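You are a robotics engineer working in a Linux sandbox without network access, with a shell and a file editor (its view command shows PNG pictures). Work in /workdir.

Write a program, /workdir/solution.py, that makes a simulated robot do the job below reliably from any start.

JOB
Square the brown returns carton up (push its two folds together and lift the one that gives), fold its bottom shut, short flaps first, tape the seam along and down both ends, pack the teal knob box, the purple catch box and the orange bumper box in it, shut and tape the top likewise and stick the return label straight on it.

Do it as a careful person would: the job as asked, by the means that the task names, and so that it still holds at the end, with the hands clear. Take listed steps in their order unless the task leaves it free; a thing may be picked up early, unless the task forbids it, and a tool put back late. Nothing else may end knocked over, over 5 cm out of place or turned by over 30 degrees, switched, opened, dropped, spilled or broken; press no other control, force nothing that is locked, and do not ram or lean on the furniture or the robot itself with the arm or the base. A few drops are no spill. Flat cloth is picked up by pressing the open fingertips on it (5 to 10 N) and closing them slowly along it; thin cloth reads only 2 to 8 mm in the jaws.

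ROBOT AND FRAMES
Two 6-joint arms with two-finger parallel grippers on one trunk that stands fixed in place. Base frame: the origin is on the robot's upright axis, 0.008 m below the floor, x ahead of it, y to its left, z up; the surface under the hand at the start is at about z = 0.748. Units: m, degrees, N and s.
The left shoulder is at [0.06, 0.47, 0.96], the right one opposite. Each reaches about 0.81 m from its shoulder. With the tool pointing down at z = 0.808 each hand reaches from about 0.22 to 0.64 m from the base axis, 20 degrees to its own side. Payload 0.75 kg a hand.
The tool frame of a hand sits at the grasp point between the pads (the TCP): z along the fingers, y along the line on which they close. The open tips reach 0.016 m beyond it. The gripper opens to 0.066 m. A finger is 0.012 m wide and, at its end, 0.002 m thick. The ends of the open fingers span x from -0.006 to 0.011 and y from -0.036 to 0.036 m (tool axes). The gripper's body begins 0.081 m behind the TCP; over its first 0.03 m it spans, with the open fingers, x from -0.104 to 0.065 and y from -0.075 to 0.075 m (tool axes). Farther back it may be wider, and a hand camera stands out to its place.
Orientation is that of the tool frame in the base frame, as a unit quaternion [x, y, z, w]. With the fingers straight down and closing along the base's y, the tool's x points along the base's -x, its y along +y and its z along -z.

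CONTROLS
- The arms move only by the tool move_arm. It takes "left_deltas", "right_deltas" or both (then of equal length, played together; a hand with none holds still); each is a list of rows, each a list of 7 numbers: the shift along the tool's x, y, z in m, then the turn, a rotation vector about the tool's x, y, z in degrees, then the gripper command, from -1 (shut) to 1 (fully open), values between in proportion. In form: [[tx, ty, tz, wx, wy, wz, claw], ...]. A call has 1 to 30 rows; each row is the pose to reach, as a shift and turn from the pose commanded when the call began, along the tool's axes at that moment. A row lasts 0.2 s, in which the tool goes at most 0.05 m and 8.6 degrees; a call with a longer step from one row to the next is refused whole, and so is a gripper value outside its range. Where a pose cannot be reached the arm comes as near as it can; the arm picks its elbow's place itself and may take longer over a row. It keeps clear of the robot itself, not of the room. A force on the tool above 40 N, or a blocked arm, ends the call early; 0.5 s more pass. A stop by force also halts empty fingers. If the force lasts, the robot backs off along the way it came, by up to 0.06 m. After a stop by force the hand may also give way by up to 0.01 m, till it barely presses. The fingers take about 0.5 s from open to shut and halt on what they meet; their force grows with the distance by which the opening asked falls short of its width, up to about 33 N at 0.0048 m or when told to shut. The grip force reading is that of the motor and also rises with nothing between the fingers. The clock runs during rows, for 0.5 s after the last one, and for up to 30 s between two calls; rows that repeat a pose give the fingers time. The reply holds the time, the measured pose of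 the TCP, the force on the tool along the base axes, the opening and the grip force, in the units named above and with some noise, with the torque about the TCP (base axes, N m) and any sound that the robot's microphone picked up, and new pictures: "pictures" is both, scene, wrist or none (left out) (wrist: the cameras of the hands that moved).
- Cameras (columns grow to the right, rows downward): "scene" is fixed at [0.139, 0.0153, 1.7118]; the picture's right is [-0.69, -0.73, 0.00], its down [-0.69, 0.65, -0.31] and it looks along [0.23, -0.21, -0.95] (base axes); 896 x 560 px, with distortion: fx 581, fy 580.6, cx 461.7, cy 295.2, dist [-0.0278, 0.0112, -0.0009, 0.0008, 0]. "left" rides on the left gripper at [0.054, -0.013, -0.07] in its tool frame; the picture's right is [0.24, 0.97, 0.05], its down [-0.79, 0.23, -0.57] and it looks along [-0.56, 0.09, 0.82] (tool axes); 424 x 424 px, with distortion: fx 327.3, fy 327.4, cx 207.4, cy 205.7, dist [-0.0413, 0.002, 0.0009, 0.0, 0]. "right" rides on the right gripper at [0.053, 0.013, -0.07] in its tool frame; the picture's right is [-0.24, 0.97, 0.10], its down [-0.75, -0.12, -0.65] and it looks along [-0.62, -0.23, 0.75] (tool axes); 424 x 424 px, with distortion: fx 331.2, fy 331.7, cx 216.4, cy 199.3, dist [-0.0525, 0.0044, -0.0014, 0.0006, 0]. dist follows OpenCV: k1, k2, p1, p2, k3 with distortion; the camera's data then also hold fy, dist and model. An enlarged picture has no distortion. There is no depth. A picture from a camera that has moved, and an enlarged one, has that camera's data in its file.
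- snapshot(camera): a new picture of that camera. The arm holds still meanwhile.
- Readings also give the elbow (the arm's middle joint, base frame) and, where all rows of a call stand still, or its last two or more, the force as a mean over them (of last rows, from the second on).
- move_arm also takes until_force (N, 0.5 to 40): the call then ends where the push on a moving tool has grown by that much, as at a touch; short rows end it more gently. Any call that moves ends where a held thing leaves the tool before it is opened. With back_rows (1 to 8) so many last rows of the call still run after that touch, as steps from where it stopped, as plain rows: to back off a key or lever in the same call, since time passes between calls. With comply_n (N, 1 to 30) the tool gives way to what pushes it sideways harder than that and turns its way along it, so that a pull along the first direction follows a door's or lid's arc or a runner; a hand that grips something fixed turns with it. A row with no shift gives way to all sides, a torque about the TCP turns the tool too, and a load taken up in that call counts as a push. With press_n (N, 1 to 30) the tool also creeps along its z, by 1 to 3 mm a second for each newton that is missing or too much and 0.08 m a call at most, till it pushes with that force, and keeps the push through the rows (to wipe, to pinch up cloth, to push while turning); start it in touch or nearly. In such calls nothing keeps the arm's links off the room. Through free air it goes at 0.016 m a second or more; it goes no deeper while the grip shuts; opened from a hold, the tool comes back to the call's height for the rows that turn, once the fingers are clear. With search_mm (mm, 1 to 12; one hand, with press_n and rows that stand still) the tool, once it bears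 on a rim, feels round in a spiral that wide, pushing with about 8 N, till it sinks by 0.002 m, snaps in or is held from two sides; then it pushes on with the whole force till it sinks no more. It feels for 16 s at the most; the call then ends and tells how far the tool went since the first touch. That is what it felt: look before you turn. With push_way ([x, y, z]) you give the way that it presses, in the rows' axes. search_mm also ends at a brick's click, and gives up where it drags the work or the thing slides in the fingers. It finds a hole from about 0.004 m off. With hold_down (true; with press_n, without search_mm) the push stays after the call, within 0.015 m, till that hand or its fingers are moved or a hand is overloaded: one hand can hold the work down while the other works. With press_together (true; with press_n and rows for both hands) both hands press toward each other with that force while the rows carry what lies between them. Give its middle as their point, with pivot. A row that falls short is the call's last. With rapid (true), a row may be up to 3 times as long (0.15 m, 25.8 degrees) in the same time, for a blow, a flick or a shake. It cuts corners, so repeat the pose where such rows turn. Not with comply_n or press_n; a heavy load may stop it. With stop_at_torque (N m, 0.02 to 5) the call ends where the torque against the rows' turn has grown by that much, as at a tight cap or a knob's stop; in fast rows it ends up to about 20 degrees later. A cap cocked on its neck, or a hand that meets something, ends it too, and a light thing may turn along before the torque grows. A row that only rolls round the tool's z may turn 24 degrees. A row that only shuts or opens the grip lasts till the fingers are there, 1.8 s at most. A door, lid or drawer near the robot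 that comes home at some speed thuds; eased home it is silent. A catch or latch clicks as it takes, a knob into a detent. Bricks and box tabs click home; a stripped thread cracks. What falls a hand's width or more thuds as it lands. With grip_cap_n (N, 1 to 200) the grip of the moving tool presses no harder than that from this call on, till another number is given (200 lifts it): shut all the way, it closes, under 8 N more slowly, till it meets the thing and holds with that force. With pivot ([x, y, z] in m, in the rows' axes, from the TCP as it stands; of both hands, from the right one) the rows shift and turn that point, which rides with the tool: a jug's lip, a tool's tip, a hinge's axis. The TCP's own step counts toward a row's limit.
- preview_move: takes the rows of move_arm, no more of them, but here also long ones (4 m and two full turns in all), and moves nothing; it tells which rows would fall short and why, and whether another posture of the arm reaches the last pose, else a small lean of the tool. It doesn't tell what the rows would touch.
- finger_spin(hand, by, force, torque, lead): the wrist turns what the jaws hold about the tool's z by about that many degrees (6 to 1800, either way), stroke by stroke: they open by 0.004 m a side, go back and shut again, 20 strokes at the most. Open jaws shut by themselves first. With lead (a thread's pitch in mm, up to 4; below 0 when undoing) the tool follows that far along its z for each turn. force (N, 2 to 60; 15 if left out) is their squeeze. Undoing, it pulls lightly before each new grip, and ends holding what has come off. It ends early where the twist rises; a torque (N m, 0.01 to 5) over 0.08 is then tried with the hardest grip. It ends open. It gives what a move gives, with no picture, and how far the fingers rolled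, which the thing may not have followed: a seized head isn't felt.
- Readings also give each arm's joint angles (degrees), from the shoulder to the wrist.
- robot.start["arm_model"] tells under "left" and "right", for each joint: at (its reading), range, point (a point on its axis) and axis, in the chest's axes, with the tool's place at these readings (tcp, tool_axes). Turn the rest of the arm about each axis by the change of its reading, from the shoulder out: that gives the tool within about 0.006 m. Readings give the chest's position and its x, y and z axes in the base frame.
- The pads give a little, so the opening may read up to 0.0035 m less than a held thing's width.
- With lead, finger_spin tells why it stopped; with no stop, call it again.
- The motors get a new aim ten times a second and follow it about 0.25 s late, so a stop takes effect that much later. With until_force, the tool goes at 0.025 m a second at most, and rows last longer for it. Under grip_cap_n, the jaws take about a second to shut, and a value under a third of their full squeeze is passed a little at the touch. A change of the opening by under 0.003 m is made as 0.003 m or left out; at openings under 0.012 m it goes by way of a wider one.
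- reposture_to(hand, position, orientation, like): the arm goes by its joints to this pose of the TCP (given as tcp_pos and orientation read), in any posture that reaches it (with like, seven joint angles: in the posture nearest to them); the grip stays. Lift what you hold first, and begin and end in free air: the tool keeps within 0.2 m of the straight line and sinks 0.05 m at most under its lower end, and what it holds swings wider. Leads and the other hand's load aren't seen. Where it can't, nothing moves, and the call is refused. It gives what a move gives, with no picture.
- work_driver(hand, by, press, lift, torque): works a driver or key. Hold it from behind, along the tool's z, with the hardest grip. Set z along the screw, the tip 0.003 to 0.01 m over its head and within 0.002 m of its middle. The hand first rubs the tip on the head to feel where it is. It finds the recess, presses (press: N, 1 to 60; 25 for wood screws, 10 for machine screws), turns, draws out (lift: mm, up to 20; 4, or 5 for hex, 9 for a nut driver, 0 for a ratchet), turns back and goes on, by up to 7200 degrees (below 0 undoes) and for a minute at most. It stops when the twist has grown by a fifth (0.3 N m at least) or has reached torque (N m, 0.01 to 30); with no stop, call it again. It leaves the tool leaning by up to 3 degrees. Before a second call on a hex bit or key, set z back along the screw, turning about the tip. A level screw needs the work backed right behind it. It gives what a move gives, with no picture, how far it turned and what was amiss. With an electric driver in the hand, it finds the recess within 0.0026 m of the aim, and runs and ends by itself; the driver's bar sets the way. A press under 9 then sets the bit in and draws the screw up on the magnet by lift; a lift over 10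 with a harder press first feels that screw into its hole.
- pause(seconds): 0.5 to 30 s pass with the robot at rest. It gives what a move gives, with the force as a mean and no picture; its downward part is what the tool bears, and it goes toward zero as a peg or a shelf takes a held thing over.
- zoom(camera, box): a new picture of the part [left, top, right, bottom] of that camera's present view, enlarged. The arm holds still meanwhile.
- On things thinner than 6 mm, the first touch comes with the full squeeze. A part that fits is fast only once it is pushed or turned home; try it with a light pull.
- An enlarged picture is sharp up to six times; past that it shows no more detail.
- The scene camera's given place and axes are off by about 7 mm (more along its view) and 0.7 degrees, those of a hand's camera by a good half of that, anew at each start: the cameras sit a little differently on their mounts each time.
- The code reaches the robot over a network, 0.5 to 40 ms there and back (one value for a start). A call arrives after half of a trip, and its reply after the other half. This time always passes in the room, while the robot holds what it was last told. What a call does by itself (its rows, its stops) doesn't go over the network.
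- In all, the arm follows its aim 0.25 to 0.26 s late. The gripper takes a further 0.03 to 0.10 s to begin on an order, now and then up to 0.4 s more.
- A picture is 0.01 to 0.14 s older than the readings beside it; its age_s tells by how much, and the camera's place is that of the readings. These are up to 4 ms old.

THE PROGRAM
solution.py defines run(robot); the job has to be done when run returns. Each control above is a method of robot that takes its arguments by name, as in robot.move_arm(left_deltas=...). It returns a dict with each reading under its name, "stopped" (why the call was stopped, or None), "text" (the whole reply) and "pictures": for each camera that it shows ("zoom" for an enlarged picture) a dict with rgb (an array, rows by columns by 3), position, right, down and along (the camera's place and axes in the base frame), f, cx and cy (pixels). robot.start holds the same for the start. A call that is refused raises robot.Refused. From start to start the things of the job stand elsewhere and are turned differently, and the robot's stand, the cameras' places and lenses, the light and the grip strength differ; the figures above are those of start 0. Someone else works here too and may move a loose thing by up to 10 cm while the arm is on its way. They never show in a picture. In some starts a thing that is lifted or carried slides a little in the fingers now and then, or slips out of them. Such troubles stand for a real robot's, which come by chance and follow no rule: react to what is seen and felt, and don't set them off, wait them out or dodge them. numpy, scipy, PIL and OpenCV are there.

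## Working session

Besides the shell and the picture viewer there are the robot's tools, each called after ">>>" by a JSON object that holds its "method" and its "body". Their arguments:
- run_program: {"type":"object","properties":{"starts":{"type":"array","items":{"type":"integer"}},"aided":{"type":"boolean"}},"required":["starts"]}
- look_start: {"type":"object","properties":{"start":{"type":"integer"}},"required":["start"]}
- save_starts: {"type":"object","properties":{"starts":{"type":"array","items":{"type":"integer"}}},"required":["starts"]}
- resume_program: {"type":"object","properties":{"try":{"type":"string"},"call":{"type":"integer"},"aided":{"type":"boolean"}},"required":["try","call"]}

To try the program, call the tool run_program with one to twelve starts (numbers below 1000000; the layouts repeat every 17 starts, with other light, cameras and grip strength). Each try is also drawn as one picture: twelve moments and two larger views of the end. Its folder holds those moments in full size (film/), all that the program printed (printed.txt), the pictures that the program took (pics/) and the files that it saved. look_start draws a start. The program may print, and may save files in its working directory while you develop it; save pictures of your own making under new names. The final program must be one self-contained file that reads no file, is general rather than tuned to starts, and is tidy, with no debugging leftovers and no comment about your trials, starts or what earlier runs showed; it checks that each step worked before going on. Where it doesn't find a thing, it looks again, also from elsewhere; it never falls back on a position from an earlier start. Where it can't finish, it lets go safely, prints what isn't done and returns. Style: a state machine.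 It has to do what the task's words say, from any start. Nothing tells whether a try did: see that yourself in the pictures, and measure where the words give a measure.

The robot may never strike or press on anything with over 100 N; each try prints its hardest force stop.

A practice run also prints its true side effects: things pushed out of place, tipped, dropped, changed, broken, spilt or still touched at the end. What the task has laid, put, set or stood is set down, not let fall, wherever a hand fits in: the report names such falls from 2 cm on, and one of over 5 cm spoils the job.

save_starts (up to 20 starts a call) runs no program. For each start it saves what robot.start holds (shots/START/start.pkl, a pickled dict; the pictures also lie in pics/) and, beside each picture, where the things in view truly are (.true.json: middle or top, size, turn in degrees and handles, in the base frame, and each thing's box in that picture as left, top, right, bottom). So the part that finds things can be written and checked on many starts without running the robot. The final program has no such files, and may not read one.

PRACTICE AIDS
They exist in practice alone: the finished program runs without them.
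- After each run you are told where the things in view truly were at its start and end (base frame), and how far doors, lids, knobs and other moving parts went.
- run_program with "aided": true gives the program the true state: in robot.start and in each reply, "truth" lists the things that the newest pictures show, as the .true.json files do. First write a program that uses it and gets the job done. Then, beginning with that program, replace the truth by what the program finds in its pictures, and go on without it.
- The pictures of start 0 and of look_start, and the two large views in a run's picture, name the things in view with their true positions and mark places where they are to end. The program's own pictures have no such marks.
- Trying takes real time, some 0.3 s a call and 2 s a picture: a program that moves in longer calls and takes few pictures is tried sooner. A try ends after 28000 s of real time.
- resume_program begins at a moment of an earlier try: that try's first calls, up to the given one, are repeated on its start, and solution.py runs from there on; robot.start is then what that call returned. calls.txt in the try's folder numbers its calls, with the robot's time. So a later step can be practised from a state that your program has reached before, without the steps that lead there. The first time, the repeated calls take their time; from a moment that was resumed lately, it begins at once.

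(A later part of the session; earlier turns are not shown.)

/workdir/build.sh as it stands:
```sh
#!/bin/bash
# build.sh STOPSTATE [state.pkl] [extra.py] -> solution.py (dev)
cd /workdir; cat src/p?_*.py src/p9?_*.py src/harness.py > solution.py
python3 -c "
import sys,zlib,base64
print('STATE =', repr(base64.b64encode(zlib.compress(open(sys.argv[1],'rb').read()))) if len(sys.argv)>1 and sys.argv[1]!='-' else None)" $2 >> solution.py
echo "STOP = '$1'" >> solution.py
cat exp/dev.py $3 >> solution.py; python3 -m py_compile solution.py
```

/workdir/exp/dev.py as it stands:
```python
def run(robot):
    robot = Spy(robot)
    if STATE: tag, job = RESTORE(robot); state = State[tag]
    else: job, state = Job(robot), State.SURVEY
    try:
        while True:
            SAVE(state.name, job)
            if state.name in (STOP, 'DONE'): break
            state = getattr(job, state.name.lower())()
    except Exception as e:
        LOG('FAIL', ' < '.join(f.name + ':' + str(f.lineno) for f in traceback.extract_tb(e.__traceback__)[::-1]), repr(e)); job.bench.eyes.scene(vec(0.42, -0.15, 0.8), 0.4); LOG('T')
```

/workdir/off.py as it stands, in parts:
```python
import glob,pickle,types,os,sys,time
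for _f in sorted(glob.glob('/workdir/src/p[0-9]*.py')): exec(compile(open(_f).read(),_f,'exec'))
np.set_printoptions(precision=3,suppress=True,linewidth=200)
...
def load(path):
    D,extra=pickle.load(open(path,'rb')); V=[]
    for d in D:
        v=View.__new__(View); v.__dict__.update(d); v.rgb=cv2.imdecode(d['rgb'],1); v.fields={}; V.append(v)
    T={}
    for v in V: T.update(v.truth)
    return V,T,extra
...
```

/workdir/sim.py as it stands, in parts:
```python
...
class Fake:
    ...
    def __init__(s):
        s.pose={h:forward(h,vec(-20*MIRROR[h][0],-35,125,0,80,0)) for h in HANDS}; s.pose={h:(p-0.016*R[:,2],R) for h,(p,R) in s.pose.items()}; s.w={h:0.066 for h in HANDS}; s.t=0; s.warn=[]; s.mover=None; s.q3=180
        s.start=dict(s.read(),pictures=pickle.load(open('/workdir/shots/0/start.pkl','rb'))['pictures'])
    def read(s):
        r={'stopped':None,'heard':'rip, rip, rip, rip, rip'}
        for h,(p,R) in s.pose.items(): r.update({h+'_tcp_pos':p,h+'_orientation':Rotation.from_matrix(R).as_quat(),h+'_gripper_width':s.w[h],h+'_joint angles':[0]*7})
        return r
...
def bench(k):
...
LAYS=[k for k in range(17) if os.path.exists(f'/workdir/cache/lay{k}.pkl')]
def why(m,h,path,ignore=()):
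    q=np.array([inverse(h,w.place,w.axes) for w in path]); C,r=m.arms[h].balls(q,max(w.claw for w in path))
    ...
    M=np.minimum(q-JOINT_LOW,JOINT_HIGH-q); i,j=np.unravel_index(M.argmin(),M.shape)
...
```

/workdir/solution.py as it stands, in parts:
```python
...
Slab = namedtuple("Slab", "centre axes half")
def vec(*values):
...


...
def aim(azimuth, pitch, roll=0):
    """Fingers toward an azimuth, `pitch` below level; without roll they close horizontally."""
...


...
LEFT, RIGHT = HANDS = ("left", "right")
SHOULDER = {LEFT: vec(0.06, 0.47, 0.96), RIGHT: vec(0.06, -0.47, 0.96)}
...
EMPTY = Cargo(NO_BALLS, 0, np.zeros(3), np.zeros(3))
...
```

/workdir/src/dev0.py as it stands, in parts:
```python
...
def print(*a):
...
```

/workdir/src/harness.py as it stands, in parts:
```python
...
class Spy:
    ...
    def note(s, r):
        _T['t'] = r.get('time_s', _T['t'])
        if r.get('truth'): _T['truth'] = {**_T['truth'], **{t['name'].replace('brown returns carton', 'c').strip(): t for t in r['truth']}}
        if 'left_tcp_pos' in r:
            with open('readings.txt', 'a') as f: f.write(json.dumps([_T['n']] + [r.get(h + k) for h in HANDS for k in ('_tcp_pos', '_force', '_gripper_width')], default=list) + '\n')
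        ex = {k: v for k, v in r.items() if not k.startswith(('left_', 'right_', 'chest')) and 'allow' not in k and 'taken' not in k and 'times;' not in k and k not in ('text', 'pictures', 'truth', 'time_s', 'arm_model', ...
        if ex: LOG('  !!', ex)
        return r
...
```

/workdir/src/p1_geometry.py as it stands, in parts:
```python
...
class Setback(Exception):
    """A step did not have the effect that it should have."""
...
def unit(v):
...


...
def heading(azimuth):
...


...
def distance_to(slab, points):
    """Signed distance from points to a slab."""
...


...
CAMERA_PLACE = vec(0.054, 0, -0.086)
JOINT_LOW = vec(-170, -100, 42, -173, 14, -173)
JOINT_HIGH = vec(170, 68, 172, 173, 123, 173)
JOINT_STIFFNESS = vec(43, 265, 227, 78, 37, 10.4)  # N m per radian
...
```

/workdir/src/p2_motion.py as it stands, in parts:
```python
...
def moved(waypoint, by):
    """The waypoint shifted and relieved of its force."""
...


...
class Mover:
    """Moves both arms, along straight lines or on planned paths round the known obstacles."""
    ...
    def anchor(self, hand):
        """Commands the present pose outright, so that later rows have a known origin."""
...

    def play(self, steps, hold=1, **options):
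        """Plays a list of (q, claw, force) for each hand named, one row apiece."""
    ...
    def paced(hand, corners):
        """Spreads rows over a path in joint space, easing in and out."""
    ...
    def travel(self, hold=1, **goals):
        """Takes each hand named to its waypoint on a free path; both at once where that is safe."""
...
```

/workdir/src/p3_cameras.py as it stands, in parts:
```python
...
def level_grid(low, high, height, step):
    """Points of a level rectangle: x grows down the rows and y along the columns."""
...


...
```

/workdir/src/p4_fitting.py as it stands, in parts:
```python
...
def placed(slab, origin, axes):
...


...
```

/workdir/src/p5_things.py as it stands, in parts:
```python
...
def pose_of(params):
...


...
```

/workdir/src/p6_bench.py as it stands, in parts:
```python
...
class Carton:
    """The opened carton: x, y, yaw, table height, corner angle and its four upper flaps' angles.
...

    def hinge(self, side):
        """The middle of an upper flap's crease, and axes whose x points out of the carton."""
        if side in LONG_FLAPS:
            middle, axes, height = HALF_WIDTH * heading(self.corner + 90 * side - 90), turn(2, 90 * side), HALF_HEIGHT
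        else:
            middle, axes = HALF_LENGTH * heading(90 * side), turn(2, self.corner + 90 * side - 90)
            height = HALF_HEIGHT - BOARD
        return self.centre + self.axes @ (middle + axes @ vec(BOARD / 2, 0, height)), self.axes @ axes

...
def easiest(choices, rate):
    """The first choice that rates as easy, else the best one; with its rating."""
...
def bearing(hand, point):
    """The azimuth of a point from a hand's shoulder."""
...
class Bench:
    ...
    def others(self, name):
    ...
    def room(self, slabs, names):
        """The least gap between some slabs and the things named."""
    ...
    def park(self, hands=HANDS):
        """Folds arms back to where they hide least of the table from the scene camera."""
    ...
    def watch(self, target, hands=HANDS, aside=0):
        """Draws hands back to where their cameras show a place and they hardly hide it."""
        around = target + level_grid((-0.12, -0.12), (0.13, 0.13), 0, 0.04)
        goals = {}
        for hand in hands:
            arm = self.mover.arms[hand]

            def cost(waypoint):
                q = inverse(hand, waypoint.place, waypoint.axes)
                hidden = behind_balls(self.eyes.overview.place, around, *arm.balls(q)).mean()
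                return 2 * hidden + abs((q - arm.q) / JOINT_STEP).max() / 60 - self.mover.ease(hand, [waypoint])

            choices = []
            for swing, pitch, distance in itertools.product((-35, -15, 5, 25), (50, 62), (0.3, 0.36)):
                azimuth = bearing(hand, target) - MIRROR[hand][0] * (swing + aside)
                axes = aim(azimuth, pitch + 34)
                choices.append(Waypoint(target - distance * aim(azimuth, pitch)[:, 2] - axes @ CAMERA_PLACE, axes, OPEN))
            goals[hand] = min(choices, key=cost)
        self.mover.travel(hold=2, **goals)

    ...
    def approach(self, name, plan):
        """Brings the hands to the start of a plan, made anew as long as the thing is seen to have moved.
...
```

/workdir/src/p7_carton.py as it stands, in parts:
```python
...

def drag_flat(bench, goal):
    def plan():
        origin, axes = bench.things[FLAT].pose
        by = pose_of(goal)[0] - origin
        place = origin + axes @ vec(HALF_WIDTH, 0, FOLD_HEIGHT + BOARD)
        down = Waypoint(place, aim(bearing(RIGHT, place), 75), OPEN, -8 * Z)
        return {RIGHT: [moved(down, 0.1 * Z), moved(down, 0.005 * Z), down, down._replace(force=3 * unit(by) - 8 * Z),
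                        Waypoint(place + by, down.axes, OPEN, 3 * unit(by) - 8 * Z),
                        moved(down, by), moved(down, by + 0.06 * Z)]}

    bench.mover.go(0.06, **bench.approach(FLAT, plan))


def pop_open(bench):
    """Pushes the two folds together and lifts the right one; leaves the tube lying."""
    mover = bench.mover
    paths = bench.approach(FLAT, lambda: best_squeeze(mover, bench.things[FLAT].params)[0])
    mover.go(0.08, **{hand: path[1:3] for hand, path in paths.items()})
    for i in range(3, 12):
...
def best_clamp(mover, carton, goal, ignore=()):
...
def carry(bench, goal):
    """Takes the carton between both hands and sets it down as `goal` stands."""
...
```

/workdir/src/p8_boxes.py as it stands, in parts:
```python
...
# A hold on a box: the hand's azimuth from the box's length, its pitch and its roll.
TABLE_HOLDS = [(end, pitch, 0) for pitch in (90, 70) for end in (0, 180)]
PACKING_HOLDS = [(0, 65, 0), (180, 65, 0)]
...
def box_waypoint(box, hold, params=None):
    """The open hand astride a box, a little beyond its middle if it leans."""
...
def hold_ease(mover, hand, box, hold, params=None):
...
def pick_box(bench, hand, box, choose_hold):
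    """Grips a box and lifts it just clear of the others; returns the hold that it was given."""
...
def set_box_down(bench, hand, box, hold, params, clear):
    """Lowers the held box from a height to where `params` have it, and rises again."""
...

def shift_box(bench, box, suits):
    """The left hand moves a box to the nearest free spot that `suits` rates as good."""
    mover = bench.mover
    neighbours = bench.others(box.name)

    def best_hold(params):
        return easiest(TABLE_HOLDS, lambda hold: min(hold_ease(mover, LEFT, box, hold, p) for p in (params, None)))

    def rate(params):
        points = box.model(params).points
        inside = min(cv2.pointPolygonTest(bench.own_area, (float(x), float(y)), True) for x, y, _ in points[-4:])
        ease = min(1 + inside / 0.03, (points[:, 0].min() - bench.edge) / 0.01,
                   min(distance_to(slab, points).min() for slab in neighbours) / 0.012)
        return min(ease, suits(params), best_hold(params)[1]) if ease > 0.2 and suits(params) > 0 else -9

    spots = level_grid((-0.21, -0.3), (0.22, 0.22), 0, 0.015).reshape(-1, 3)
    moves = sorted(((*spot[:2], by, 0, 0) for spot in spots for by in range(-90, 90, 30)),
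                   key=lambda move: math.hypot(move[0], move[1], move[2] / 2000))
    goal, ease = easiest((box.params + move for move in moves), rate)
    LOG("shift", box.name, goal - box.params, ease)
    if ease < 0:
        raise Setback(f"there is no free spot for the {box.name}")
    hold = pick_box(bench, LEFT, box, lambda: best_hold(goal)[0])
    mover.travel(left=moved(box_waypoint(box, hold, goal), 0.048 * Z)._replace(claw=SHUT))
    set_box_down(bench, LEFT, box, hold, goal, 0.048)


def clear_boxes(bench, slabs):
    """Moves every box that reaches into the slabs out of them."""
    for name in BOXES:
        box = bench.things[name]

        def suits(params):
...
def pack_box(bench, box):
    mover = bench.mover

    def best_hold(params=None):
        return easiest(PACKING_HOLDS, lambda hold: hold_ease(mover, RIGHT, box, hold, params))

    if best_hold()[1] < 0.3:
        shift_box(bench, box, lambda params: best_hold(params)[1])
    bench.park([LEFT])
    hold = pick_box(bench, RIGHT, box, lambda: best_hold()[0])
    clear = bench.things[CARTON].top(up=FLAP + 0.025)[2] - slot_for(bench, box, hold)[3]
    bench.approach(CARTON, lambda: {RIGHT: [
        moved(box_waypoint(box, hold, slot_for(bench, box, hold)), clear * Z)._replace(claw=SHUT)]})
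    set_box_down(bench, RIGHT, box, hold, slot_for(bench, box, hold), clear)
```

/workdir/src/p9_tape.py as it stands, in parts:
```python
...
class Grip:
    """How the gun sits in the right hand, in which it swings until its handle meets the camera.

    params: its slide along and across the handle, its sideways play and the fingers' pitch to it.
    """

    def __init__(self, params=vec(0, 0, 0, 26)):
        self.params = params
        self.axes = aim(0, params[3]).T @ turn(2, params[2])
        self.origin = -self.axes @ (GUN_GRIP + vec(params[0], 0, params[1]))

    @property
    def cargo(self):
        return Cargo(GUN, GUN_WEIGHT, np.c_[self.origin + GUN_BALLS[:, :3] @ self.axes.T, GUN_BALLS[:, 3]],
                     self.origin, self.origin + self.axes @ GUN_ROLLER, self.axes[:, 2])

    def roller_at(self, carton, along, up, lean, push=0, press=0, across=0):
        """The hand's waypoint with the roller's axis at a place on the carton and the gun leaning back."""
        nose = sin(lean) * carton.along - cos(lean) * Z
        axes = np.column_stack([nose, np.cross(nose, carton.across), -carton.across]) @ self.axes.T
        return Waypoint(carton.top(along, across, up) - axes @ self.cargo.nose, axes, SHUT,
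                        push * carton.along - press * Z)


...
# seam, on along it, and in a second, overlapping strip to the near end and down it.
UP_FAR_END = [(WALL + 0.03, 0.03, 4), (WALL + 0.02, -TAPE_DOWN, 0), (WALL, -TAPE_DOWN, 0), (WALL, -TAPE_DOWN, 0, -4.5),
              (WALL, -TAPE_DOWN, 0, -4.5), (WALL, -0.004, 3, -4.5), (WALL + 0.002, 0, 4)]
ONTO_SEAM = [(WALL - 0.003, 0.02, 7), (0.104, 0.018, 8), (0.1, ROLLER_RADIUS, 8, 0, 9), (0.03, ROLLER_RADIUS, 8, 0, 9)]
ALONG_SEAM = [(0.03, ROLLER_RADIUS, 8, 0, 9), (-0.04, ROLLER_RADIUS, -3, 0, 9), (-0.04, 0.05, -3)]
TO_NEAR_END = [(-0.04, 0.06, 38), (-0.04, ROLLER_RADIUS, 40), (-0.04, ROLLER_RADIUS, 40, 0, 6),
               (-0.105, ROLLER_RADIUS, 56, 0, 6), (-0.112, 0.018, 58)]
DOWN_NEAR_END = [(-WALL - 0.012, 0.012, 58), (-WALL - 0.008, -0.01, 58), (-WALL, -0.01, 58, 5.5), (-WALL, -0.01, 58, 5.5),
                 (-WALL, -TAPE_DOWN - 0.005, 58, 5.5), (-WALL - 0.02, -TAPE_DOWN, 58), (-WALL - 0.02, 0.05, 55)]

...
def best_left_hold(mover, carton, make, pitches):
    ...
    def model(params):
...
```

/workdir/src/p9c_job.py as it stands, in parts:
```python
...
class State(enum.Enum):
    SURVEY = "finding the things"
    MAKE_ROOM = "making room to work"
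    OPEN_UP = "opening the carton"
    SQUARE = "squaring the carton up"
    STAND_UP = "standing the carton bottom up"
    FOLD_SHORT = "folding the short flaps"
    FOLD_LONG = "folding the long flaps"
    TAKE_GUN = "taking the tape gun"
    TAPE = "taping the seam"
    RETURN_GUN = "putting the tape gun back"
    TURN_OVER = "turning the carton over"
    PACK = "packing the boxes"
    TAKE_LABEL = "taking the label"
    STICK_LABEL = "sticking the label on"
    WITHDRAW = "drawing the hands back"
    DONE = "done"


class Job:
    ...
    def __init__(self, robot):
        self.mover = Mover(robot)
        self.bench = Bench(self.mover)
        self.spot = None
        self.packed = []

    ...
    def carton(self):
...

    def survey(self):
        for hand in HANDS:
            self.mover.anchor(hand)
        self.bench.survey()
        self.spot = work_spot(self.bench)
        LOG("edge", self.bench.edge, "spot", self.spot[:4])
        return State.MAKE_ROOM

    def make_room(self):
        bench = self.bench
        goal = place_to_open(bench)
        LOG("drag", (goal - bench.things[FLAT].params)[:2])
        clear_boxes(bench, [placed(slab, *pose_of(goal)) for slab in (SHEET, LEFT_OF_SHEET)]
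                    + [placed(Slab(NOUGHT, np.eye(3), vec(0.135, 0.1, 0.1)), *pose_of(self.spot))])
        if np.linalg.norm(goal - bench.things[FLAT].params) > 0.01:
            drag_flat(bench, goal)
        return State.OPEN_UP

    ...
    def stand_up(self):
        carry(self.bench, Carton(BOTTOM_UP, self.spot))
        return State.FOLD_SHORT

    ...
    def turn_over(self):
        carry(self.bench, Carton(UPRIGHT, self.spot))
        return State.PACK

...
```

```bash
cd /workdir; export OMP_NUM_THREADS=1 OPENBLAS_NUM_THREADS=1
cat > ed.py <<'E'
def sub(f,*pairs):
    import glob
    f=glob.glob(f'/workdir/src/{f}_*.py')[0] if not f.endswith('.py') else f
    s=open(f).read()
    for a,b in zip(pairs[::2],pairs[1::2]):
        if s.count(a)!=1: print('!! count',s.count(a),f,repr(a[:70])); continue
        s=s.replace(a,b)
    open(f,'w').write(s)
def put(f,text):
    "replace the def/class (same indent and name) by text"
    import glob,re
    f=glob.glob(f'/workdir/src/{f}_*.py')[0]; s=open(f).read(); text=text.strip('\n')+'\n'
    ind,kind,name=re.match(r'( *)(def|class) (\w+)',text).groups()
    m=list(re.finditer(rf'^{ind}{kind} {name}\b.*\n(?:(?:\n*{ind} +.*\n))*',s,re.M))
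    if len(m)!=1: return print('!! put',len(m),name)
    open(f,'w').write(s[:m[0].start()]+text+s[m[0].end():])
def cut(f,name,ind=''):
    import glob,re
    f=glob.glob(f'/workdir/src/{f}_*.py')[0]; s=open(f).read()
    s,n=re.subn(rf'^{ind}(def|class) {name}\b.*\n(?:(?:\n*{ind} +.*\n))*\n*','',s,flags=re.M)
    if n!=1: print('!! cut',n,name)
    open(f,'w').write(s)
if __name__=='__main__':
    import sys,re,glob
    s=''.join(open(f).read() for f in sorted(glob.glob('/workdir/src/p[0-9]*.py')))
    for name in sys.argv[1:]:
        for m in re.finditer(rf'^( *)(?:def|class) {name}\b.*\n(?:(?:\n*\1 +.*\n))*',s,re.M): print(m.group(0))
E
python3 - <<'E'
from ed import *
import pickle
print(str(pickle.load(open('shots/0/start.pkl','rb'))['arm_model']['right'])[:420])
sub('p9',"(WALL + 0.03, 0.03, 4), (WALL + 0.02, -TAPE_DOWN, 0)","(WALL + 0.035, -0.03, 0), (WALL + 0.02, -TAPE_DOWN, 0)",
"(-0.04, 0.05, -3)","(-0.04, 0.035, -3)","(-WALL - 0.02, -TAPE_DOWN, 58), (-WALL - 0.02, 0.05, 55)]","(-WALL - 0.02, -TAPE_DOWN, 56)]","(-WALL - 0.012, 0.012, 58)","(-WALL - 0.008, 0.01, 56)")
sub('p1',"42, -173, 14, -173","42, -175, 14, -177","172, 173, 123, 173","172, 175, 123, 177")
put('p9','''
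def work_spot(bench, posture):
    """The carton in its next posture, at the place where setting it down and taping it are easiest."""
    mover, grip = bench.mover, Grip()

    def rate(carton):
        eases = [bench.room([carton.footprint], (GUN, LABEL, GUIDE)) / 0.02, (carton.params[0] - bench.edge - 0.085) / 0.04,
                 max(bench.room([carton.footprint], BOXES) / 0.01, 0.5),
                 best_left_hold(mover, carton, flap_hold_path, (45, 38, 30))[1],
                 best_left_hold(mover, carton, side_hold_path, (30, 22))[1]]
        mover.arms[RIGHT].cargo = grip.cargo
        eases += [mover.ease(RIGHT, [grip.roller_at(carton, *station) for station in stations], (CARTON, *BOXES))
                  for stations in (UP_FAR_END + ONTO_SEAM + ALONG_SEAM, TO_NEAR_END + DOWN_NEAR_END)]
        mover.arms[RIGHT].cargo = EMPTY
        SPOT(carton.params[:3], np.round(eases, 1).tolist())
        return min(eases) + 0.1 * np.mean(np.minimum(eases, 1))

    spots = [(SHOULDER[RIGHT] + reach * heading(way), way - 82)
             for reach in np.arange(0.41, 0.52, 0.015) for way in range(30, 56, 3)]
    goals = [Carton(posture, vec(*spot[:2], yaw, bench.table, 90, 0, 0, 0, 0)) for spot, yaw in spots]
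    ratings = {goal: rate(goal) for goal in goals}
    return easiest(sorted(goals, key=ratings.get, reverse=True)[:14],
                   lambda goal: min(ratings[goal], best_clamp(mover, bench.things[CARTON], goal, BOXES)[1]))[0]
''')
sub('p6','''    def hinge(self, side):''','''    @property
    def footprint(self):
        """The space that it takes up when standing, with some to spare."""
        return Slab(self.centre, self.axes, vec(END_FACE + 0.02, HALF_WIDTH + 0.02, 0.2))

    def hinge(self, side):''')
sub('p8',"for pitch in (90, 70) for end","for pitch in (90, 70, 55) for end")
put('p8','''
def shift_box(bench, box, suits):
    """Moves a box to the nearest free spot that `suits` rates as good."""
    mover = bench.mover
    neighbours = bench.others(box.name)
    pick_ease = {(hand, hold): hold_ease(mover, hand, box, hold) for hand in HANDS for hold in TABLE_HOLDS}

    def best_way(params):
        return easiest((way for way, ease in pick_ease.items() if ease > 0),
                       lambda way: min(pick_ease[way], hold_ease(mover, way[0], box, way[1], params)))

    def rate(params):
        points = box.model(params).points
        inside = min(cv2.pointPolygonTest(bench.own_area, (float(x), float(y)), True) for x, y, _ in points[-4:])
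        ease = min(1 + inside / 0.03, (points[:, 0].min() - bench.edge) / 0.01,
                   min(distance_to(slab, points).min() for slab in neighbours) / 0.012)
        return min(ease, suits(params), best_way(params)[1]) if ease > 0.2 and suits(params) > 0 else -9

    spots = level_grid((-0.21, -0.3), (0.22, 0.22), 0, 0.015).reshape(-1, 3)
    moves = sorted(((*spot[:2], by, 0, 0) for spot in spots for by in range(-90, 91, 30)),
                   key=lambda move: math.hypot(move[0], move[1], move[2] / 2000))
    goal, ease = easiest((box.params + move for move in moves), rate)
    LOG("shift", box.name, goal - box.params, ease, best_way(goal))
    if ease < 0:
        raise Setback(f"there is no free spot for the {box.name}")
    hand = best_way(goal)[0][0]
    hold = pick_box(bench, hand, box, lambda: easiest(
        TABLE_HOLDS, lambda hold: min(hold_ease(mover, hand, box, hold, params) for params in (goal, None)))[0])
    mover.travel(**{hand: moved(box_waypoint(box, hold, goal), 0.048 * Z)._replace(claw=SHUT)})
    set_box_down(bench, hand, box, hold, goal, 0.048)
    bench.park([hand])
''')
sub('p8',"    bench.park([LEFT])\n","")
sub('p9c','''        self.spot = work_spot(self.bench)
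        LOG("edge", self.bench.edge, "spot", self.spot[:4])
''','''        LOG("edge", self.bench.edge)
''',"        self.spot = None\n","",'''LEFT_OF_SHEET)]
                    + [placed(Slab(NOUGHT, np.eye(3), vec(0.135, 0.1, 0.1)), *pose_of(self.spot))])''','LEFT_OF_SHEET)])',
"carry(self.bench, Carton(BOTTOM_UP, self.spot))","self.set_up(BOTTOM_UP)","carry(self.bench, Carton(UPRIGHT, self.spot))","self.set_up(UPRIGHT)",
'''    def survey(self):''','''    def set_up(self, posture):
        goal = work_spot(self.bench, posture)
        LOG("spot", goal.params[:4])
        clear_boxes(self.bench, [goal.footprint])
        carry(self.bench, goal)

    def survey(self):''')
E
cat > dry.py <<'E'
# dry.py k0 step [STOP]: kinematic dry run of the whole job
exec(open('/workdir/sim.py').read())
import traceback
S={}
def SPOT(*a): S[tuple(a[0])]=a[1]
def LOG(*a):
    if a[0]=='spot': print('    spot',a[1][:3],S[tuple(a[1][:3])])
    elif a[0] in('shift','drag'): print('   ',*a)
def sighted_grip(b,g): return g
_go=Mover.go
def go(m,speed=0.12,hold=1,**P):
    for h,p in P.items():
        ig=(FLAT,TABLE,CARTON,'unknown')+{'TAKE_GUN':(GUN,),'RETURN_GUN':(GUN,),'TAKE_LABEL':(LABEL,),'PACK':BOXES,'MAKE_ROOM':BOXES}.get(state.name,())
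        if m.ease(h,p,ig)<0.25: m.robot.warn.append(why(m,h,p,ig))
    _go(m,speed,hold,**P)
Mover.go=go
for k in (eval(sys.argv[1]) if len(sys.argv)>1 else LAYS):
    b=bench(k); job=Job.__new__(Job); job.__init__(Fake()); job.mover,job.bench=b.mover,b; r=b.mover.robot; state=State.MAKE_ROOM; print('LAYOUT',k); t0=time.time()
    try:
        while state!=State.DONE:
            t=time.time(); new=getattr(job,state.name.lower())()
            if r.warn or time.time()-t>15: print('   ',state.name,r.warn,round(time.time()-t)); r.warn=[]
            state=new
    except Exception as e: print('    FAIL',state.name,r.warn,' < '.join(f.name+':'+str(f.lineno) for f in traceback.extract_tb(e.__traceback__)[:0:-1]),repr(e))
    print('    robot s',round(r.t),'cpu',round(time.time()-t0))
E
cat > dry.sh <<'E'
#!/bin/bash
cd /workdir; export OMP_NUM_THREADS=1 OPENBLAS_NUM_THREADS=1; L=${1:-LAYS}
python3 dry.py "$L[0::2]" > /tmp/o0 2>&1 & python3 dry.py "$L[1::2]" > /tmp/o1 2>&1; wait; cat /tmp/o0 /tmp/o1 | cut -c1-260
E
chmod +x dry.sh; ./dry.sh
```

```text
{'at': [38.14, -3.26, 0.0, 93.5, 0.11, 90.61, 38.04], 'range': [[-175.0, 175.0], [-104.0, 70.0], [0.0, 0.0], [2.0, 178.0], [-175.0, 175.0], [-105.0, 126.0], [-175.0, 175.0]], 'point': [[0.06, -0.47, -0.048], [0.06, -0.47, 0.0], [0.06, -0.47, 0.0], [0.0934, -0.4438, 0.3029], [0.2507, -0.3203, 0.302], [0.3293, -0.2585, 0.3016], [0.3279, -0.2593, 0.1969]], 'axis': [[0.0, 0.0, 1.0], [-0.6176, 0.7865, 0.0], [0.0, 0.0, 0.0
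LAYOUT 0
    drag [0. 0.]
    FAIL OPEN_UP [] solve:56 < travel:250 < watch:201 < look:212 < pop_open:105 < open_up:57 Setback('the left hand cannot reach [ 0.34  -0.092  0.977]: [-62.  58.  11.  -4. 106.  42.]')
    robot s 99 cpu 0
LAYOUT 2
    drag [ 0.   -0.03]
    shift purple catch box [ -0.   0. -30.   0.   0.] 1 (('left', (0, 90, 0)), 1)
    OPEN_UP ['l: q3 101 q5=24@1 purpl -6@1b2', 'l: q3 100 q5=24@0 purpl 0@0b3', 'l: q3 100 q5=24@0 purpl 0@0b3', 'l: q3 100 q5=24@0 purpl -0@0b2', 'l: q3 100 q5=24@0 purpl -1@0b2', 'l: q3 100 q5=24@0 purpl -1@0b2', 'l: q3 101 q5=24@0 purpl -2@0b2', 'l: q3 101 
    spot [  0.376  -0.186 -40.   ] [2.6, 1.8, 14.6, 0.7, 0.8, 0.5, 0.5]
    FAIL STAND_UP [] solve:56 < travel:250 < watch:201 < look:212 < carry:158 < set_up:38 < stand_up:66 Setback('the left hand cannot reach [ 0.403 -0.019  1.121]: [-53.  46.  11.  -5. 119.  43.]')
    robot s 159 cpu 3
LAYOUT 4
    drag [0.032 0.038]
    shift teal knob box [-0.     0.015  0.     0.     0.   ] 0.7647005533779632 (('left', (0, 90, 0)), 1)
    shift purple catch box [  0.015   0.06  -60.      0.      0.   ] 0.5139697934232165 (('left', (0, 70, 0)), np.float64(0.5139697934232165))
    MAKE_ROOM ['l: q3 80 q2=44@1 retur 3@1b7'] 6
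    FAIL OPEN_UP [] solve:56 < travel:250 < approach:232 < pop_open:81 < open_up:57 Setback('the left hand cannot reach [0.279 0.066 0.845]: [-64.  13. 129. 142.   8. 123.]')
    robot s 96 cpu 6
LAYOUT 6
    drag [-0.026  0.015]
    FAIL MAKE_ROOM ['r: q3 132 q5=10@4 shoul 41@4b15'] solve:56 < go:154 < go:15 < drag_flat:75 < make_room:53 Setback('the right hand cannot reach [ 0.327 -0.264  0.754]: [ 38.  17. 136.   0.  12.   0.]')
    robot s 46 cpu 0
LAYOUT 9
    drag [-0.034  0.094]
    shift teal knob box [ 0.195 -0.045 90.     0.     0.   ] 0.8072026731199432 (('left', (180, 55, 0)), np.float64(0.8431523103601339))
    MAKE_ROOM ['r: q3 116 q5=17@2 shoul 43@4b11'] 3
    OPEN_UP ['r: q3 132 q5=41@1 tape  -12@1b6', 'r: q3 132 q5=40@0 tape  -7@0b6', 'r: q3 132 q5=40@0 tape  -7@0b6', 'r: q3 132 q5=42@0 tape  0@0b6'] 0
    spot [  0.376  -0.186 -40.   ] [0.6, 2.5, 5.4, 0.7, 0.8, 0.5, 0.5]
    FAIL STAND_UP [] solve:56 < travel:250 < watch:201 < look:212 < carry:158 < set_up:38 < stand_up:66 Setback('the left hand cannot reach [ 0.403 -0.019  1.123]: [-53.  46.  11.  -5. 119.  43.]')
    robot s 164 cpu 5
LAYOUT 12
    drag [0. 0.]
    shift teal knob box [-0.    0.03 30.    0.    0.  ] 0.9003078520376204 (('left', (0, 90, 0)), np.float64(0.9003078520376204))
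    shift purple catch box [-0.    0.06  0.    0.    0.  ] 0.6326601328158943 (('left', (180, 70, 0)), 1)
    spot [  0.376  -0.186 -40.   ] [5.4, 0.9, 3.5, 0.6, 0.8, 0.5, 0.6]
    FAIL STAND_UP [] solve:56 < travel:250 < watch:201 < look:212 < carry:158 < set_up:38 < stand_up:66 Setback('the left hand cannot reach [ 0.403 -0.019  1.118]: [-53.  46.  11.  -5. 118.  43.]')
    robot s 176 cpu 3
LAYOUT 1
    drag [-0.026 -0.015]
    shift orange bumper box [-0.09   0.045  0.     0.     0.   ] 0.5986265143849332 (('right', (0, 55, 0)), np.float64(0.5986265143849332))
    FAIL OPEN_UP [] solve:56 < travel:250 < watch:201 < look:212 < pop_open:105 < open_up:57 Setback('the left hand cannot reach [ 0.313 -0.019  1.01 ]: [-63.  39.  37.   1.  98.  -7.]')
    robot s 133 cpu 4
LAYOUT 3
    drag [0.017 0.047]
    shift teal knob box [ 0.015  0.015 30.     0.     0.   ] 0.6205376209419 (('left', (180, 90, 0)), np.float64(0.6436531525894846))
    shift purple catch box [  0.045   0.06  -90.      0.      0.   ] 0.24528978457470443 (('left', (0, 70, 0)), np.float64(0.24528978457470443))
    MAKE_ROOM ['l: q3 69 q2=50@1 retur 1@1b7', 'l: q3 102 q5=24@1 retur -9@1b20', 'r: q3 109 q5=19@2 shoul 76@2b11'] 5
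    FAIL OPEN_UP [] solve:56 < travel:250 < approach:232 < pop_open:81 < open_up:57 Setback('the left hand cannot reach [0.272 0.008 0.841]: [-60.  21. 117. -93.  12.  15.]')
    robot s 98 cpu 5
LAYOUT 5
    drag [-0.061  0.035]
    shift teal knob box [-0.     0.015  0.     0.     0.   ] 0.649530551143902 (('left', (0, 70, 0)), np.float64(0.649530551143902))
    MAKE_ROOM ['r: q3 116 q5=15@4 shoul 102@2b29'] 1
    FAIL OPEN_UP ['l: q3 41 q2=71@1 retur -5@1b17', 'r: q3 114 q5=48@1 tape  -16@1b6'] solve:56 < go:154 < go:15 < pop_open:82 < open_up:57 Setback('the left hand cannot reach [ 0.437 -0.144  0.754]: [-53.  69.  42. -33.  33. -43.]')
    robot s 82 cpu 1
LAYOUT 7
    drag [0.024 0.066]
    shift teal knob box [ 0.135  0.135 60.     0.     0.   ] 0.6802687900280228 (('left', (180, 90, 0)), np.float64(0.9514701195523644))
    shift purple catch box [ 0.075  0.03  90.     0.     0.   ] 0.43203164646931264 (('left', (180, 55, 0)), np.float64(0.493114123668581))
    MAKE_ROOM ['l: q3 73 q5=27@1 retur -20@0b18', 'l: q3 73 q5=31@0 retur 3@0b0'] 6
    OPEN_UP ['r: q3 95 q2=39@1 tape  -19@1b6', 'r: q3 95 q2=39@0 tape  -14@0b6', 'r: q3 95 q2=39@0 tape  -14@0b6', 'r: q3 96 q2=37@0 tape  -3@0b6'] 0
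    spot [  0.402  -0.193 -43.   ] [3.1, 0.2, 19.1, 0.4, 0.1, 0.5, 0.3]
    FAIL STAND_UP [] solve:56 < travel:250 < watch:201 < look:212 < carry:158 < set_up:38 < stand_up:66 Setback('the left hand cannot reach [ 0.419 -0.07   1.145]: [-58.  48.  11.   5. 125.  43.]')
    robot s 186 cpu 9
LAYOUT 10
    drag [-0.069  0.012]
    shift teal knob box [0.105 0.12  0.    0.    0.   ] 0.49201482658591367 (('left', (0, 70, 0)), np.float64(0.49201482658591367))
    FAIL OPEN_UP [] solve:56 < travel:250 < approach:232 < pop_open:81 < open_up:57 Setback('the left hand cannot reach [ 0.539 -0.019  0.846]: [-35.  61.  38. -41.  59. -20.]')
    robot s 77 cpu 4
LAYOUT 15
    drag [-0.03  -0.005]
    shift teal knob box [-0.  0.  0.  0.  0.] -9 (('right', (0, 90, 0)), 1)
    FAIL MAKE_ROOM [] shift_box:83 < clear_boxes:101 < make_room:51 Setback('there is no free spot for the teal knob box')
    robot s 42 cpu 3
```

```bash
cd /workdir; export OMP_NUM_THREADS=1 OPENBLAS_NUM_THREADS=1
python3 - <<'E'
from ed import *
sub('p1',"42, -175, 14, -177","42, -174, 14, -174","172, 175, 123, 177","172, 174, 123, 174")
sub('p6',"(50, 62), (0.3, 0.36))","(36, 48, 60), (0.3, 0.4, 0.5))")
put('p7','''
def drag_flat(bench, goal):
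    """The open right fingertips press on the flat carton and slide it."""
    flat = bench.things[FLAT]

    def drag_path(pitch):
        origin, axes = flat.pose
        by = pose_of(goal)[0] - origin
        place = origin + axes @ vec(HALF_WIDTH, 0, FOLD_HEIGHT + BOARD)
        down = Waypoint(place, aim(bearing(RIGHT, place), pitch), OPEN, -8 * Z)
        return [moved(down, 0.1 * Z), moved(down, 0.005 * Z), down, down._replace(force=3 * unit(by) - 8 * Z),
                Waypoint(place + by, down.axes, OPEN, 3 * unit(by) - 8 * Z), moved(down, by), moved(down, by + 0.06 * Z)]

    bench.mover.go(0.06, **bench.approach(FLAT, lambda: {RIGHT: easiest(
        map(drag_path, (80, 90, 100, 65)), lambda path: bench.mover.ease(RIGHT, path, (FLAT, TABLE)))[0]}))
    flat.params = goal
    bench.note(FLAT)
''')
sub('dry.py',"if m.ease(h,p,ig)<0.25: m.robot.warn.append(why(m,h,p,ig))","e=m.ease(h,p,ig)\n        if e<W.get(h,(0.25,))[0]: W[h]=(e,why(m,h,p,ig))","S={}","S={}; W={}",
"            if r.warn or","            r.warn+=[w[1] for w in W.values()]; W.clear()\n            if r.warn or","print('LAYOUT',k);","print('LAYOUT',k); W.clear();",
"elif a[0] in('shift','drag'): print('   ',*a)","elif a[0]=='shift': print('    shift',a[1][:4],a[2][:3],round(a[3],1),a[4][0])\n    elif a[0]=='drag' and a[1].any(): print('   ',*a)")
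E
./dry.sh
```

```text
LAYOUT 0
    spot [  0.365  -0.196 -40.   ] [2.5, 2.0, 4.6, 0.9, 0.8, 0.2, 0.6]
    TAPE ['r: q3 72 q6=169@2 shoul 110@2b41'] 0
    FAIL RETURN_GUN [] plan:229 < travel:250 < return_gun:117 < return_gun:91 Setback('there is no free path for the right arm')
    robot s 295 cpu 8
LAYOUT 2
    drag [ 0.   -0.03]
    shift purp [ -0.   0. -30.] 1 ('left', (0, 90, 0))
    spot [  0.365  -0.196 -40.   ] [2.7, 1.5, 14.6, 0.9, 0.8, 0.2, 0.6]
    FAIL TAKE_GUN [] solve:56 < go:154 < go:17 < take_gun:104 < take_gun:83 Setback('the right hand cannot reach [ 0.383 -0.467  0.853]: [ -8.  -8. 149.  67.  13. -85.]')
    robot s 256 cpu 4
LAYOUT 4
    drag [0.032 0.038]
    shift teal [-0.     0.015  0.   ] 0.8 ('left', (0, 90, 0))
    shift purp [  0.015   0.06  -60.   ] 0.5 ('left', (0, 70, 0))
    MAKE_ROOM ['l: q3 80 q6=-151@1 retur 3@1b7'] 6
    FAIL OPEN_UP [] solve:56 < go:154 < go:17 < pop_open:87 < open_up:57 Setback('the left hand cannot reach [0.335 0.112 0.76 ]: [-47.  27. 119. -55.  14. -14.]')
    robot s 100 cpu 6
LAYOUT 6
    drag [-0.026  0.015]
    spot [  0.365  -0.196 -40.   ] [1.8, 2.4, 3.7, 0.8, 0.9, 0.2, 0.8]
    FAIL TAKE_GUN [] solve:56 < go:154 < go:17 < take_gun:104 < take_gun:83 Setback('the right hand cannot reach [ 0.252 -0.518  0.844]: [-22. -38. 173.  36.  13. -47.]')
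    robot s 234 cpu 3
LAYOUT 9
    drag [-0.034  0.094]
    shift teal [ 0.195 -0.045 90.   ] 0.8 ('left', (180, 55, 0))
    FAIL OPEN_UP [] solve:56 < travel:250 < approach:232 < pop_open:86 < open_up:57 Setback('the left hand cannot reach [0.291 0.067 0.848]: [ -58.   14.  128. -137.    7.   52.]')
    robot s 80 cpu 3
LAYOUT 12
    shift teal [-0.    0.03 30.  ] 0.9 ('left', (0, 90, 0))
    shift purp [-0.    0.06  0.  ] 0.6 ('left', (180, 70, 0))
    spot [  0.365  -0.196 -40.   ] [6.0, 0.6, 4.4, 0.8, 0.8, 0.2, 0.7]
    FAIL TAKE_GUN [] solve:56 < travel:250 < approach:232 < take_gun:104 < take_gun:83 Setback('the right hand cannot reach [ 0.366 -0.517  0.864]: [-10. -13. 152.  14.   7. -16.]')
    robot s 269 cpu 4
LAYOUT 1
    drag [-0.026 -0.015]
    shift oran [-0.09   0.045  0.   ] 0.6 ('right', (0, 55, 0))
    spot [  0.376  -0.186 -40.   ] [6.5, 0.3, 4.2, 0.7, 0.9, 0.2, 0.6]
    FAIL TAKE_GUN [] solve:56 < travel:250 < approach:232 < take_gun:104 < take_gun:83 Setback('the right hand cannot reach [ 0.358 -0.542  0.857]: [-22. -12. 152.  63.  14. -81.]')
    robot s 252 cpu 6
LAYOUT 3
    drag [0.017 0.047]
    shift teal [ 0.015  0.015 30.   ] 0.6 ('left', (180, 90, 0))
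    shift purp [  0.045   0.06  -90.   ] 0.2 ('left', (0, 70, 0))
    MAKE_ROOM ['l: q3 102 q5=24@1 retur -9@1b20'] 4
    OPEN_UP ['l: q3 109 q5=17@1 teal  5@1b3'] 0
    spot [  0.365  -0.196 -40.   ] [1.7, 2.2, 16.3, 0.8, 0.9, 0.2, 0.7]
    TAPE ['r: q3 75 q6=169@2 shoul 110@2b41'] 0
    spot [  0.387  -0.176 -40.   ] [1.5, 2.8, 14.5, 0.5, 1.0, 0.3, 1.0]
    FAIL TURN_OVER [] solve:56 < go:154 < go:17 < carry:160 < set_up:38 < turn_over:95 Setback('the left hand cannot reach [ 0.297 -0.101  0.939]: [-72.  25.  96.  84.  14.  58.]')
    robot s 379 cpu 11
LAYOUT 5
    drag [-0.061  0.035]
    shift teal [-0.     0.015  0.   ] 0.6 ('left', (0, 70, 0))
    OPEN_UP ['l: q3 54 q2=61@1 teal  3@1b3'] 0
    spot [  0.365  -0.196 -40.   ] [5.5, 0.7, 0.5, 0.8, 0.9, 0.2, 0.7]
    shift teal [  0.045   0.    -30.   ] 0.6 ('left', (0, 70, 0))
    STAND_UP ['l: q3 72 q2=48@1 teal  0@1b0'] 2
    TAPE ['r: q3 75 q6=169@2 shoul 110@2b41'] 0
    FAIL RETURN_GUN [] plan:229 < travel:250 < return_gun:117 < return_gun:91 Setback('there is no free path for the right arm')
    robot s 351 cpu 10
LAYOUT 7
    drag [0.024 0.066]
    shift teal [ 0.135  0.135 60.   ] 0.7 ('left', (180, 90, 0))
    shift purp [ 0.075  0.03  90.   ] 0.4 ('left', (180, 55, 0))
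    MAKE_ROOM ['l: q3 73 q5=27@1 retur -20@0b18'] 6
    spot [  0.402  -0.193 -43.   ] [3.1, 0.2, 19.1, 0.4, 0.1, 0.2, 0.3]
    TAPE ['l: q3 49 q3=49@1 shoul 84@3b29', 'r: q3 68 q6=169@2 shoul 109@2b41'] 0
    FAIL RETURN_GUN [] plan:229 < travel:250 < return_gun:117 < return_gun:91 Setback('there is no free path for the right arm')
    robot s 356 cpu 16
LAYOUT 10
    drag [-0.069  0.012]
    shift teal [0.105 0.12  0.   ] 0.5 ('left', (0, 70, 0))
    spot [  0.402  -0.193 -43.   ] [7.0, -0.3, 17.2, 0.5, -0.0, 0.1, 0.2]
    STAND_UP ['l: q3 44 q3=44@5 shoul 80@6b29'] 3
    FAIL TAKE_GUN [] solve:56 < go:154 < go:17 < take_gun:104 < take_gun:83 Setback('the right hand cannot reach [ 0.468 -0.534  0.811]: [ -16.   14.  132.   85.   14. -105.]')
    robot s 258 cpu 7
LAYOUT 15
    drag [-0.03  -0.005]
    shift teal [-0.  0.  0.] -9 ('right', (0, 90, 0))
    FAIL MAKE_ROOM [] shift_box:83 < clear_boxes:101 < make_room:51 Setback('there is no free spot for the teal knob box')
    robot s 42 cpu 3
```

```bash
cd /workdir; cat > exp/x.py <<'E'
def run(robot):
    robot=Spy(robot); m=Mover(robot)
    for h in HANDS: m.anchor(h)
    a=m.arms[RIGHT]
    def to(*q):
        try: m.play({RIGHT:[(x,1,NOUGHT) for x in m.paced(RIGHT,np.array([a.q,vec(*q)]))]},1)
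        except Exception as e: LOG('X',e)
        LOG(q,np.round(m.reading['right_joint angles'],1).tolist(),m.reading['right_force'])
    for q4 in (0,40,80):
        for q5 in (30,10,4,0,-6,-30,30): to(0,-10,110,q4,q5,-q4)
    for q5 in (12,8,4):
        for q4 in (60,0,-60,30): to(0,-10,110,q4,q5,-q4)
        to(15,-20,125,30,q5,-30)
    to(0,-10,110,-60,-30,60); to(0,-10,110,60,30,60); to(10,-10,110,-60,-30,-60)
E
./build.sh X - exp/x.py
```

```text
(no output)
```

>>> {"method": "run_program", "body": {"starts": [2], "aided": true}}

```text
start 2: the program ran to its end; ended at 98 s after 42 calls; force stops 0; side effects: none; picture: runs/049_start2/film.png
truly, at the start (base frame, m): brown returns carton middle [0.443, 0.002, 0.745], turned -88.0 degrees; teal knob box middle [0.247, 0.131, 0.761], turned -127.0 degrees; brown returns carton inside top [0.398, 0.0, 0.822], turned -88.0 degrees; purple catch box middle [0.381, 0.179, 0.76], turned -142.0 degrees; orange bumper box middle [0.232, 0.265, 0.758], turned 21.0 degrees; return label middle [0.503, 0.23, 0.818], turned -66.0 degrees; door panel middle [0.395, 0.372, 0.758], turned 7.0 degrees; brown returns carton back bottom flap middle [0.359, -0.151, 0.754], turned to 0.0 degrees (shut 90.0, open 0.0); label feeder middle [0.527, 0.24, 0.781], turned -66.0 degrees; press-in hinge middle [0.521, 0.408, 0.779], turned -41.0 degrees; brown returns carton front bottom flap middle [0.354, -0.001, 0.745], turned to 0.0 degrees (shut 90.0, open 0.0); brown returns carton back wall middle [0.448, -0.148, 0.754], turned to 178.0 degrees (shut 90.0, open 0.0); brown returns carton left bottom flap middle [0.357, 0.034, 0.752], turned to 0.0 degrees (shut 90.0, open 0.0); door panel middle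 [0.252, 0.357, 0.758], turned 10.0 degrees; plain stile middle [0.342, 0.469, 0.753], turned -172.0 degrees; brown returns carton left wall middle [0.441, 0.037, 0.752], turned to 2.0 degrees (shut 90.0, open 0.0)
truly, at the end (base frame, m): brown returns carton middle [0.443, 0.002, 0.745], turned -88.0 degrees; teal knob box middle [0.247, 0.131, 0.761], turned -127.0 degrees; brown returns carton inside top [0.398, 0.0, 0.822], turned -88.0 degrees; purple catch box middle [0.381, 0.179, 0.76], turned -142.0 degrees; orange bumper box middle [0.232, 0.265, 0.758], turned 21.0 degrees; return label middle [0.503, 0.23, 0.818], turned -66.0 degrees; door panel middle [0.395, 0.372, 0.758], turned 7.0 degrees; label feeder middle [0.527, 0.24, 0.781], turned -66.0 degrees; press-in hinge middle [0.521, 0.408, 0.779], turned -41.0 degrees; door panel middle [0.252, 0.357, 0.758], turned 10.0 degrees; plain stile middle [0.342, 0.469, 0.753], turned -172.0 degrees; brown returns carton left wall middle [0.441, 0.037, 0.752], turned to 2.0 degrees (shut 90.0, open 0.0); brown returns carton left bottom flap middle [0.357, 0.034, 0.752], turned to 0.0 degrees (shut 90.0, open 0.0); brown returns carton left top flap middle [0.526, 0.04, 0.752], turned to 0.0 degrees (shut 90.0, open 0.0); brown returns carton front bottom flap middle [0.354, -0.001, 0.745], turned to 0.0 degrees (shut 90.0, open 0.0); brown returns carton front top flap middle [0.531, 0.005, 0.745], turned to 0.0 degrees (shut 90.0, open 0.0)
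truly, parts that move: brown returns carton back bottom flap turns from 90 (shut) to 0 (open) degrees: 0 at the start, 0 to 0 on the way, 0 at the end; brown returns carton front bottom flap turns from 90 (shut) to 0 (open) degrees: 0 at the start, 0 to 0 on the way, 0 at the end; brown returns carton back wall turns from 90 (shut) to 0 (open) degrees: 178 at the start, 178 to 178 on the way, 178 at the end; brown returns carton left bottom flap turns from 90 (shut) to 0 (open) degrees: 0 at the start, 0 to 0 on the way, 0 at the end; brown returns carton left wall turns from 90 (shut) to 0 (open) degrees: 2 at the start, 2 to 2 on the way, 2 at the end; brown returns carton left top flap turns from 90 (shut) to 0 (open) degrees: 0 at the start, 0 to 0 on the way, 0 at the end; brown returns carton front top flap turns from 90 (shut) to 0 (open) degrees: 0 at the start, 0 to 0 on the way, 0 at the end; brown returns carton back top flap turns from 90 (shut) to 0 (open) degrees: 0 at the start, 0 to 0 on the way, 0 at the end
```

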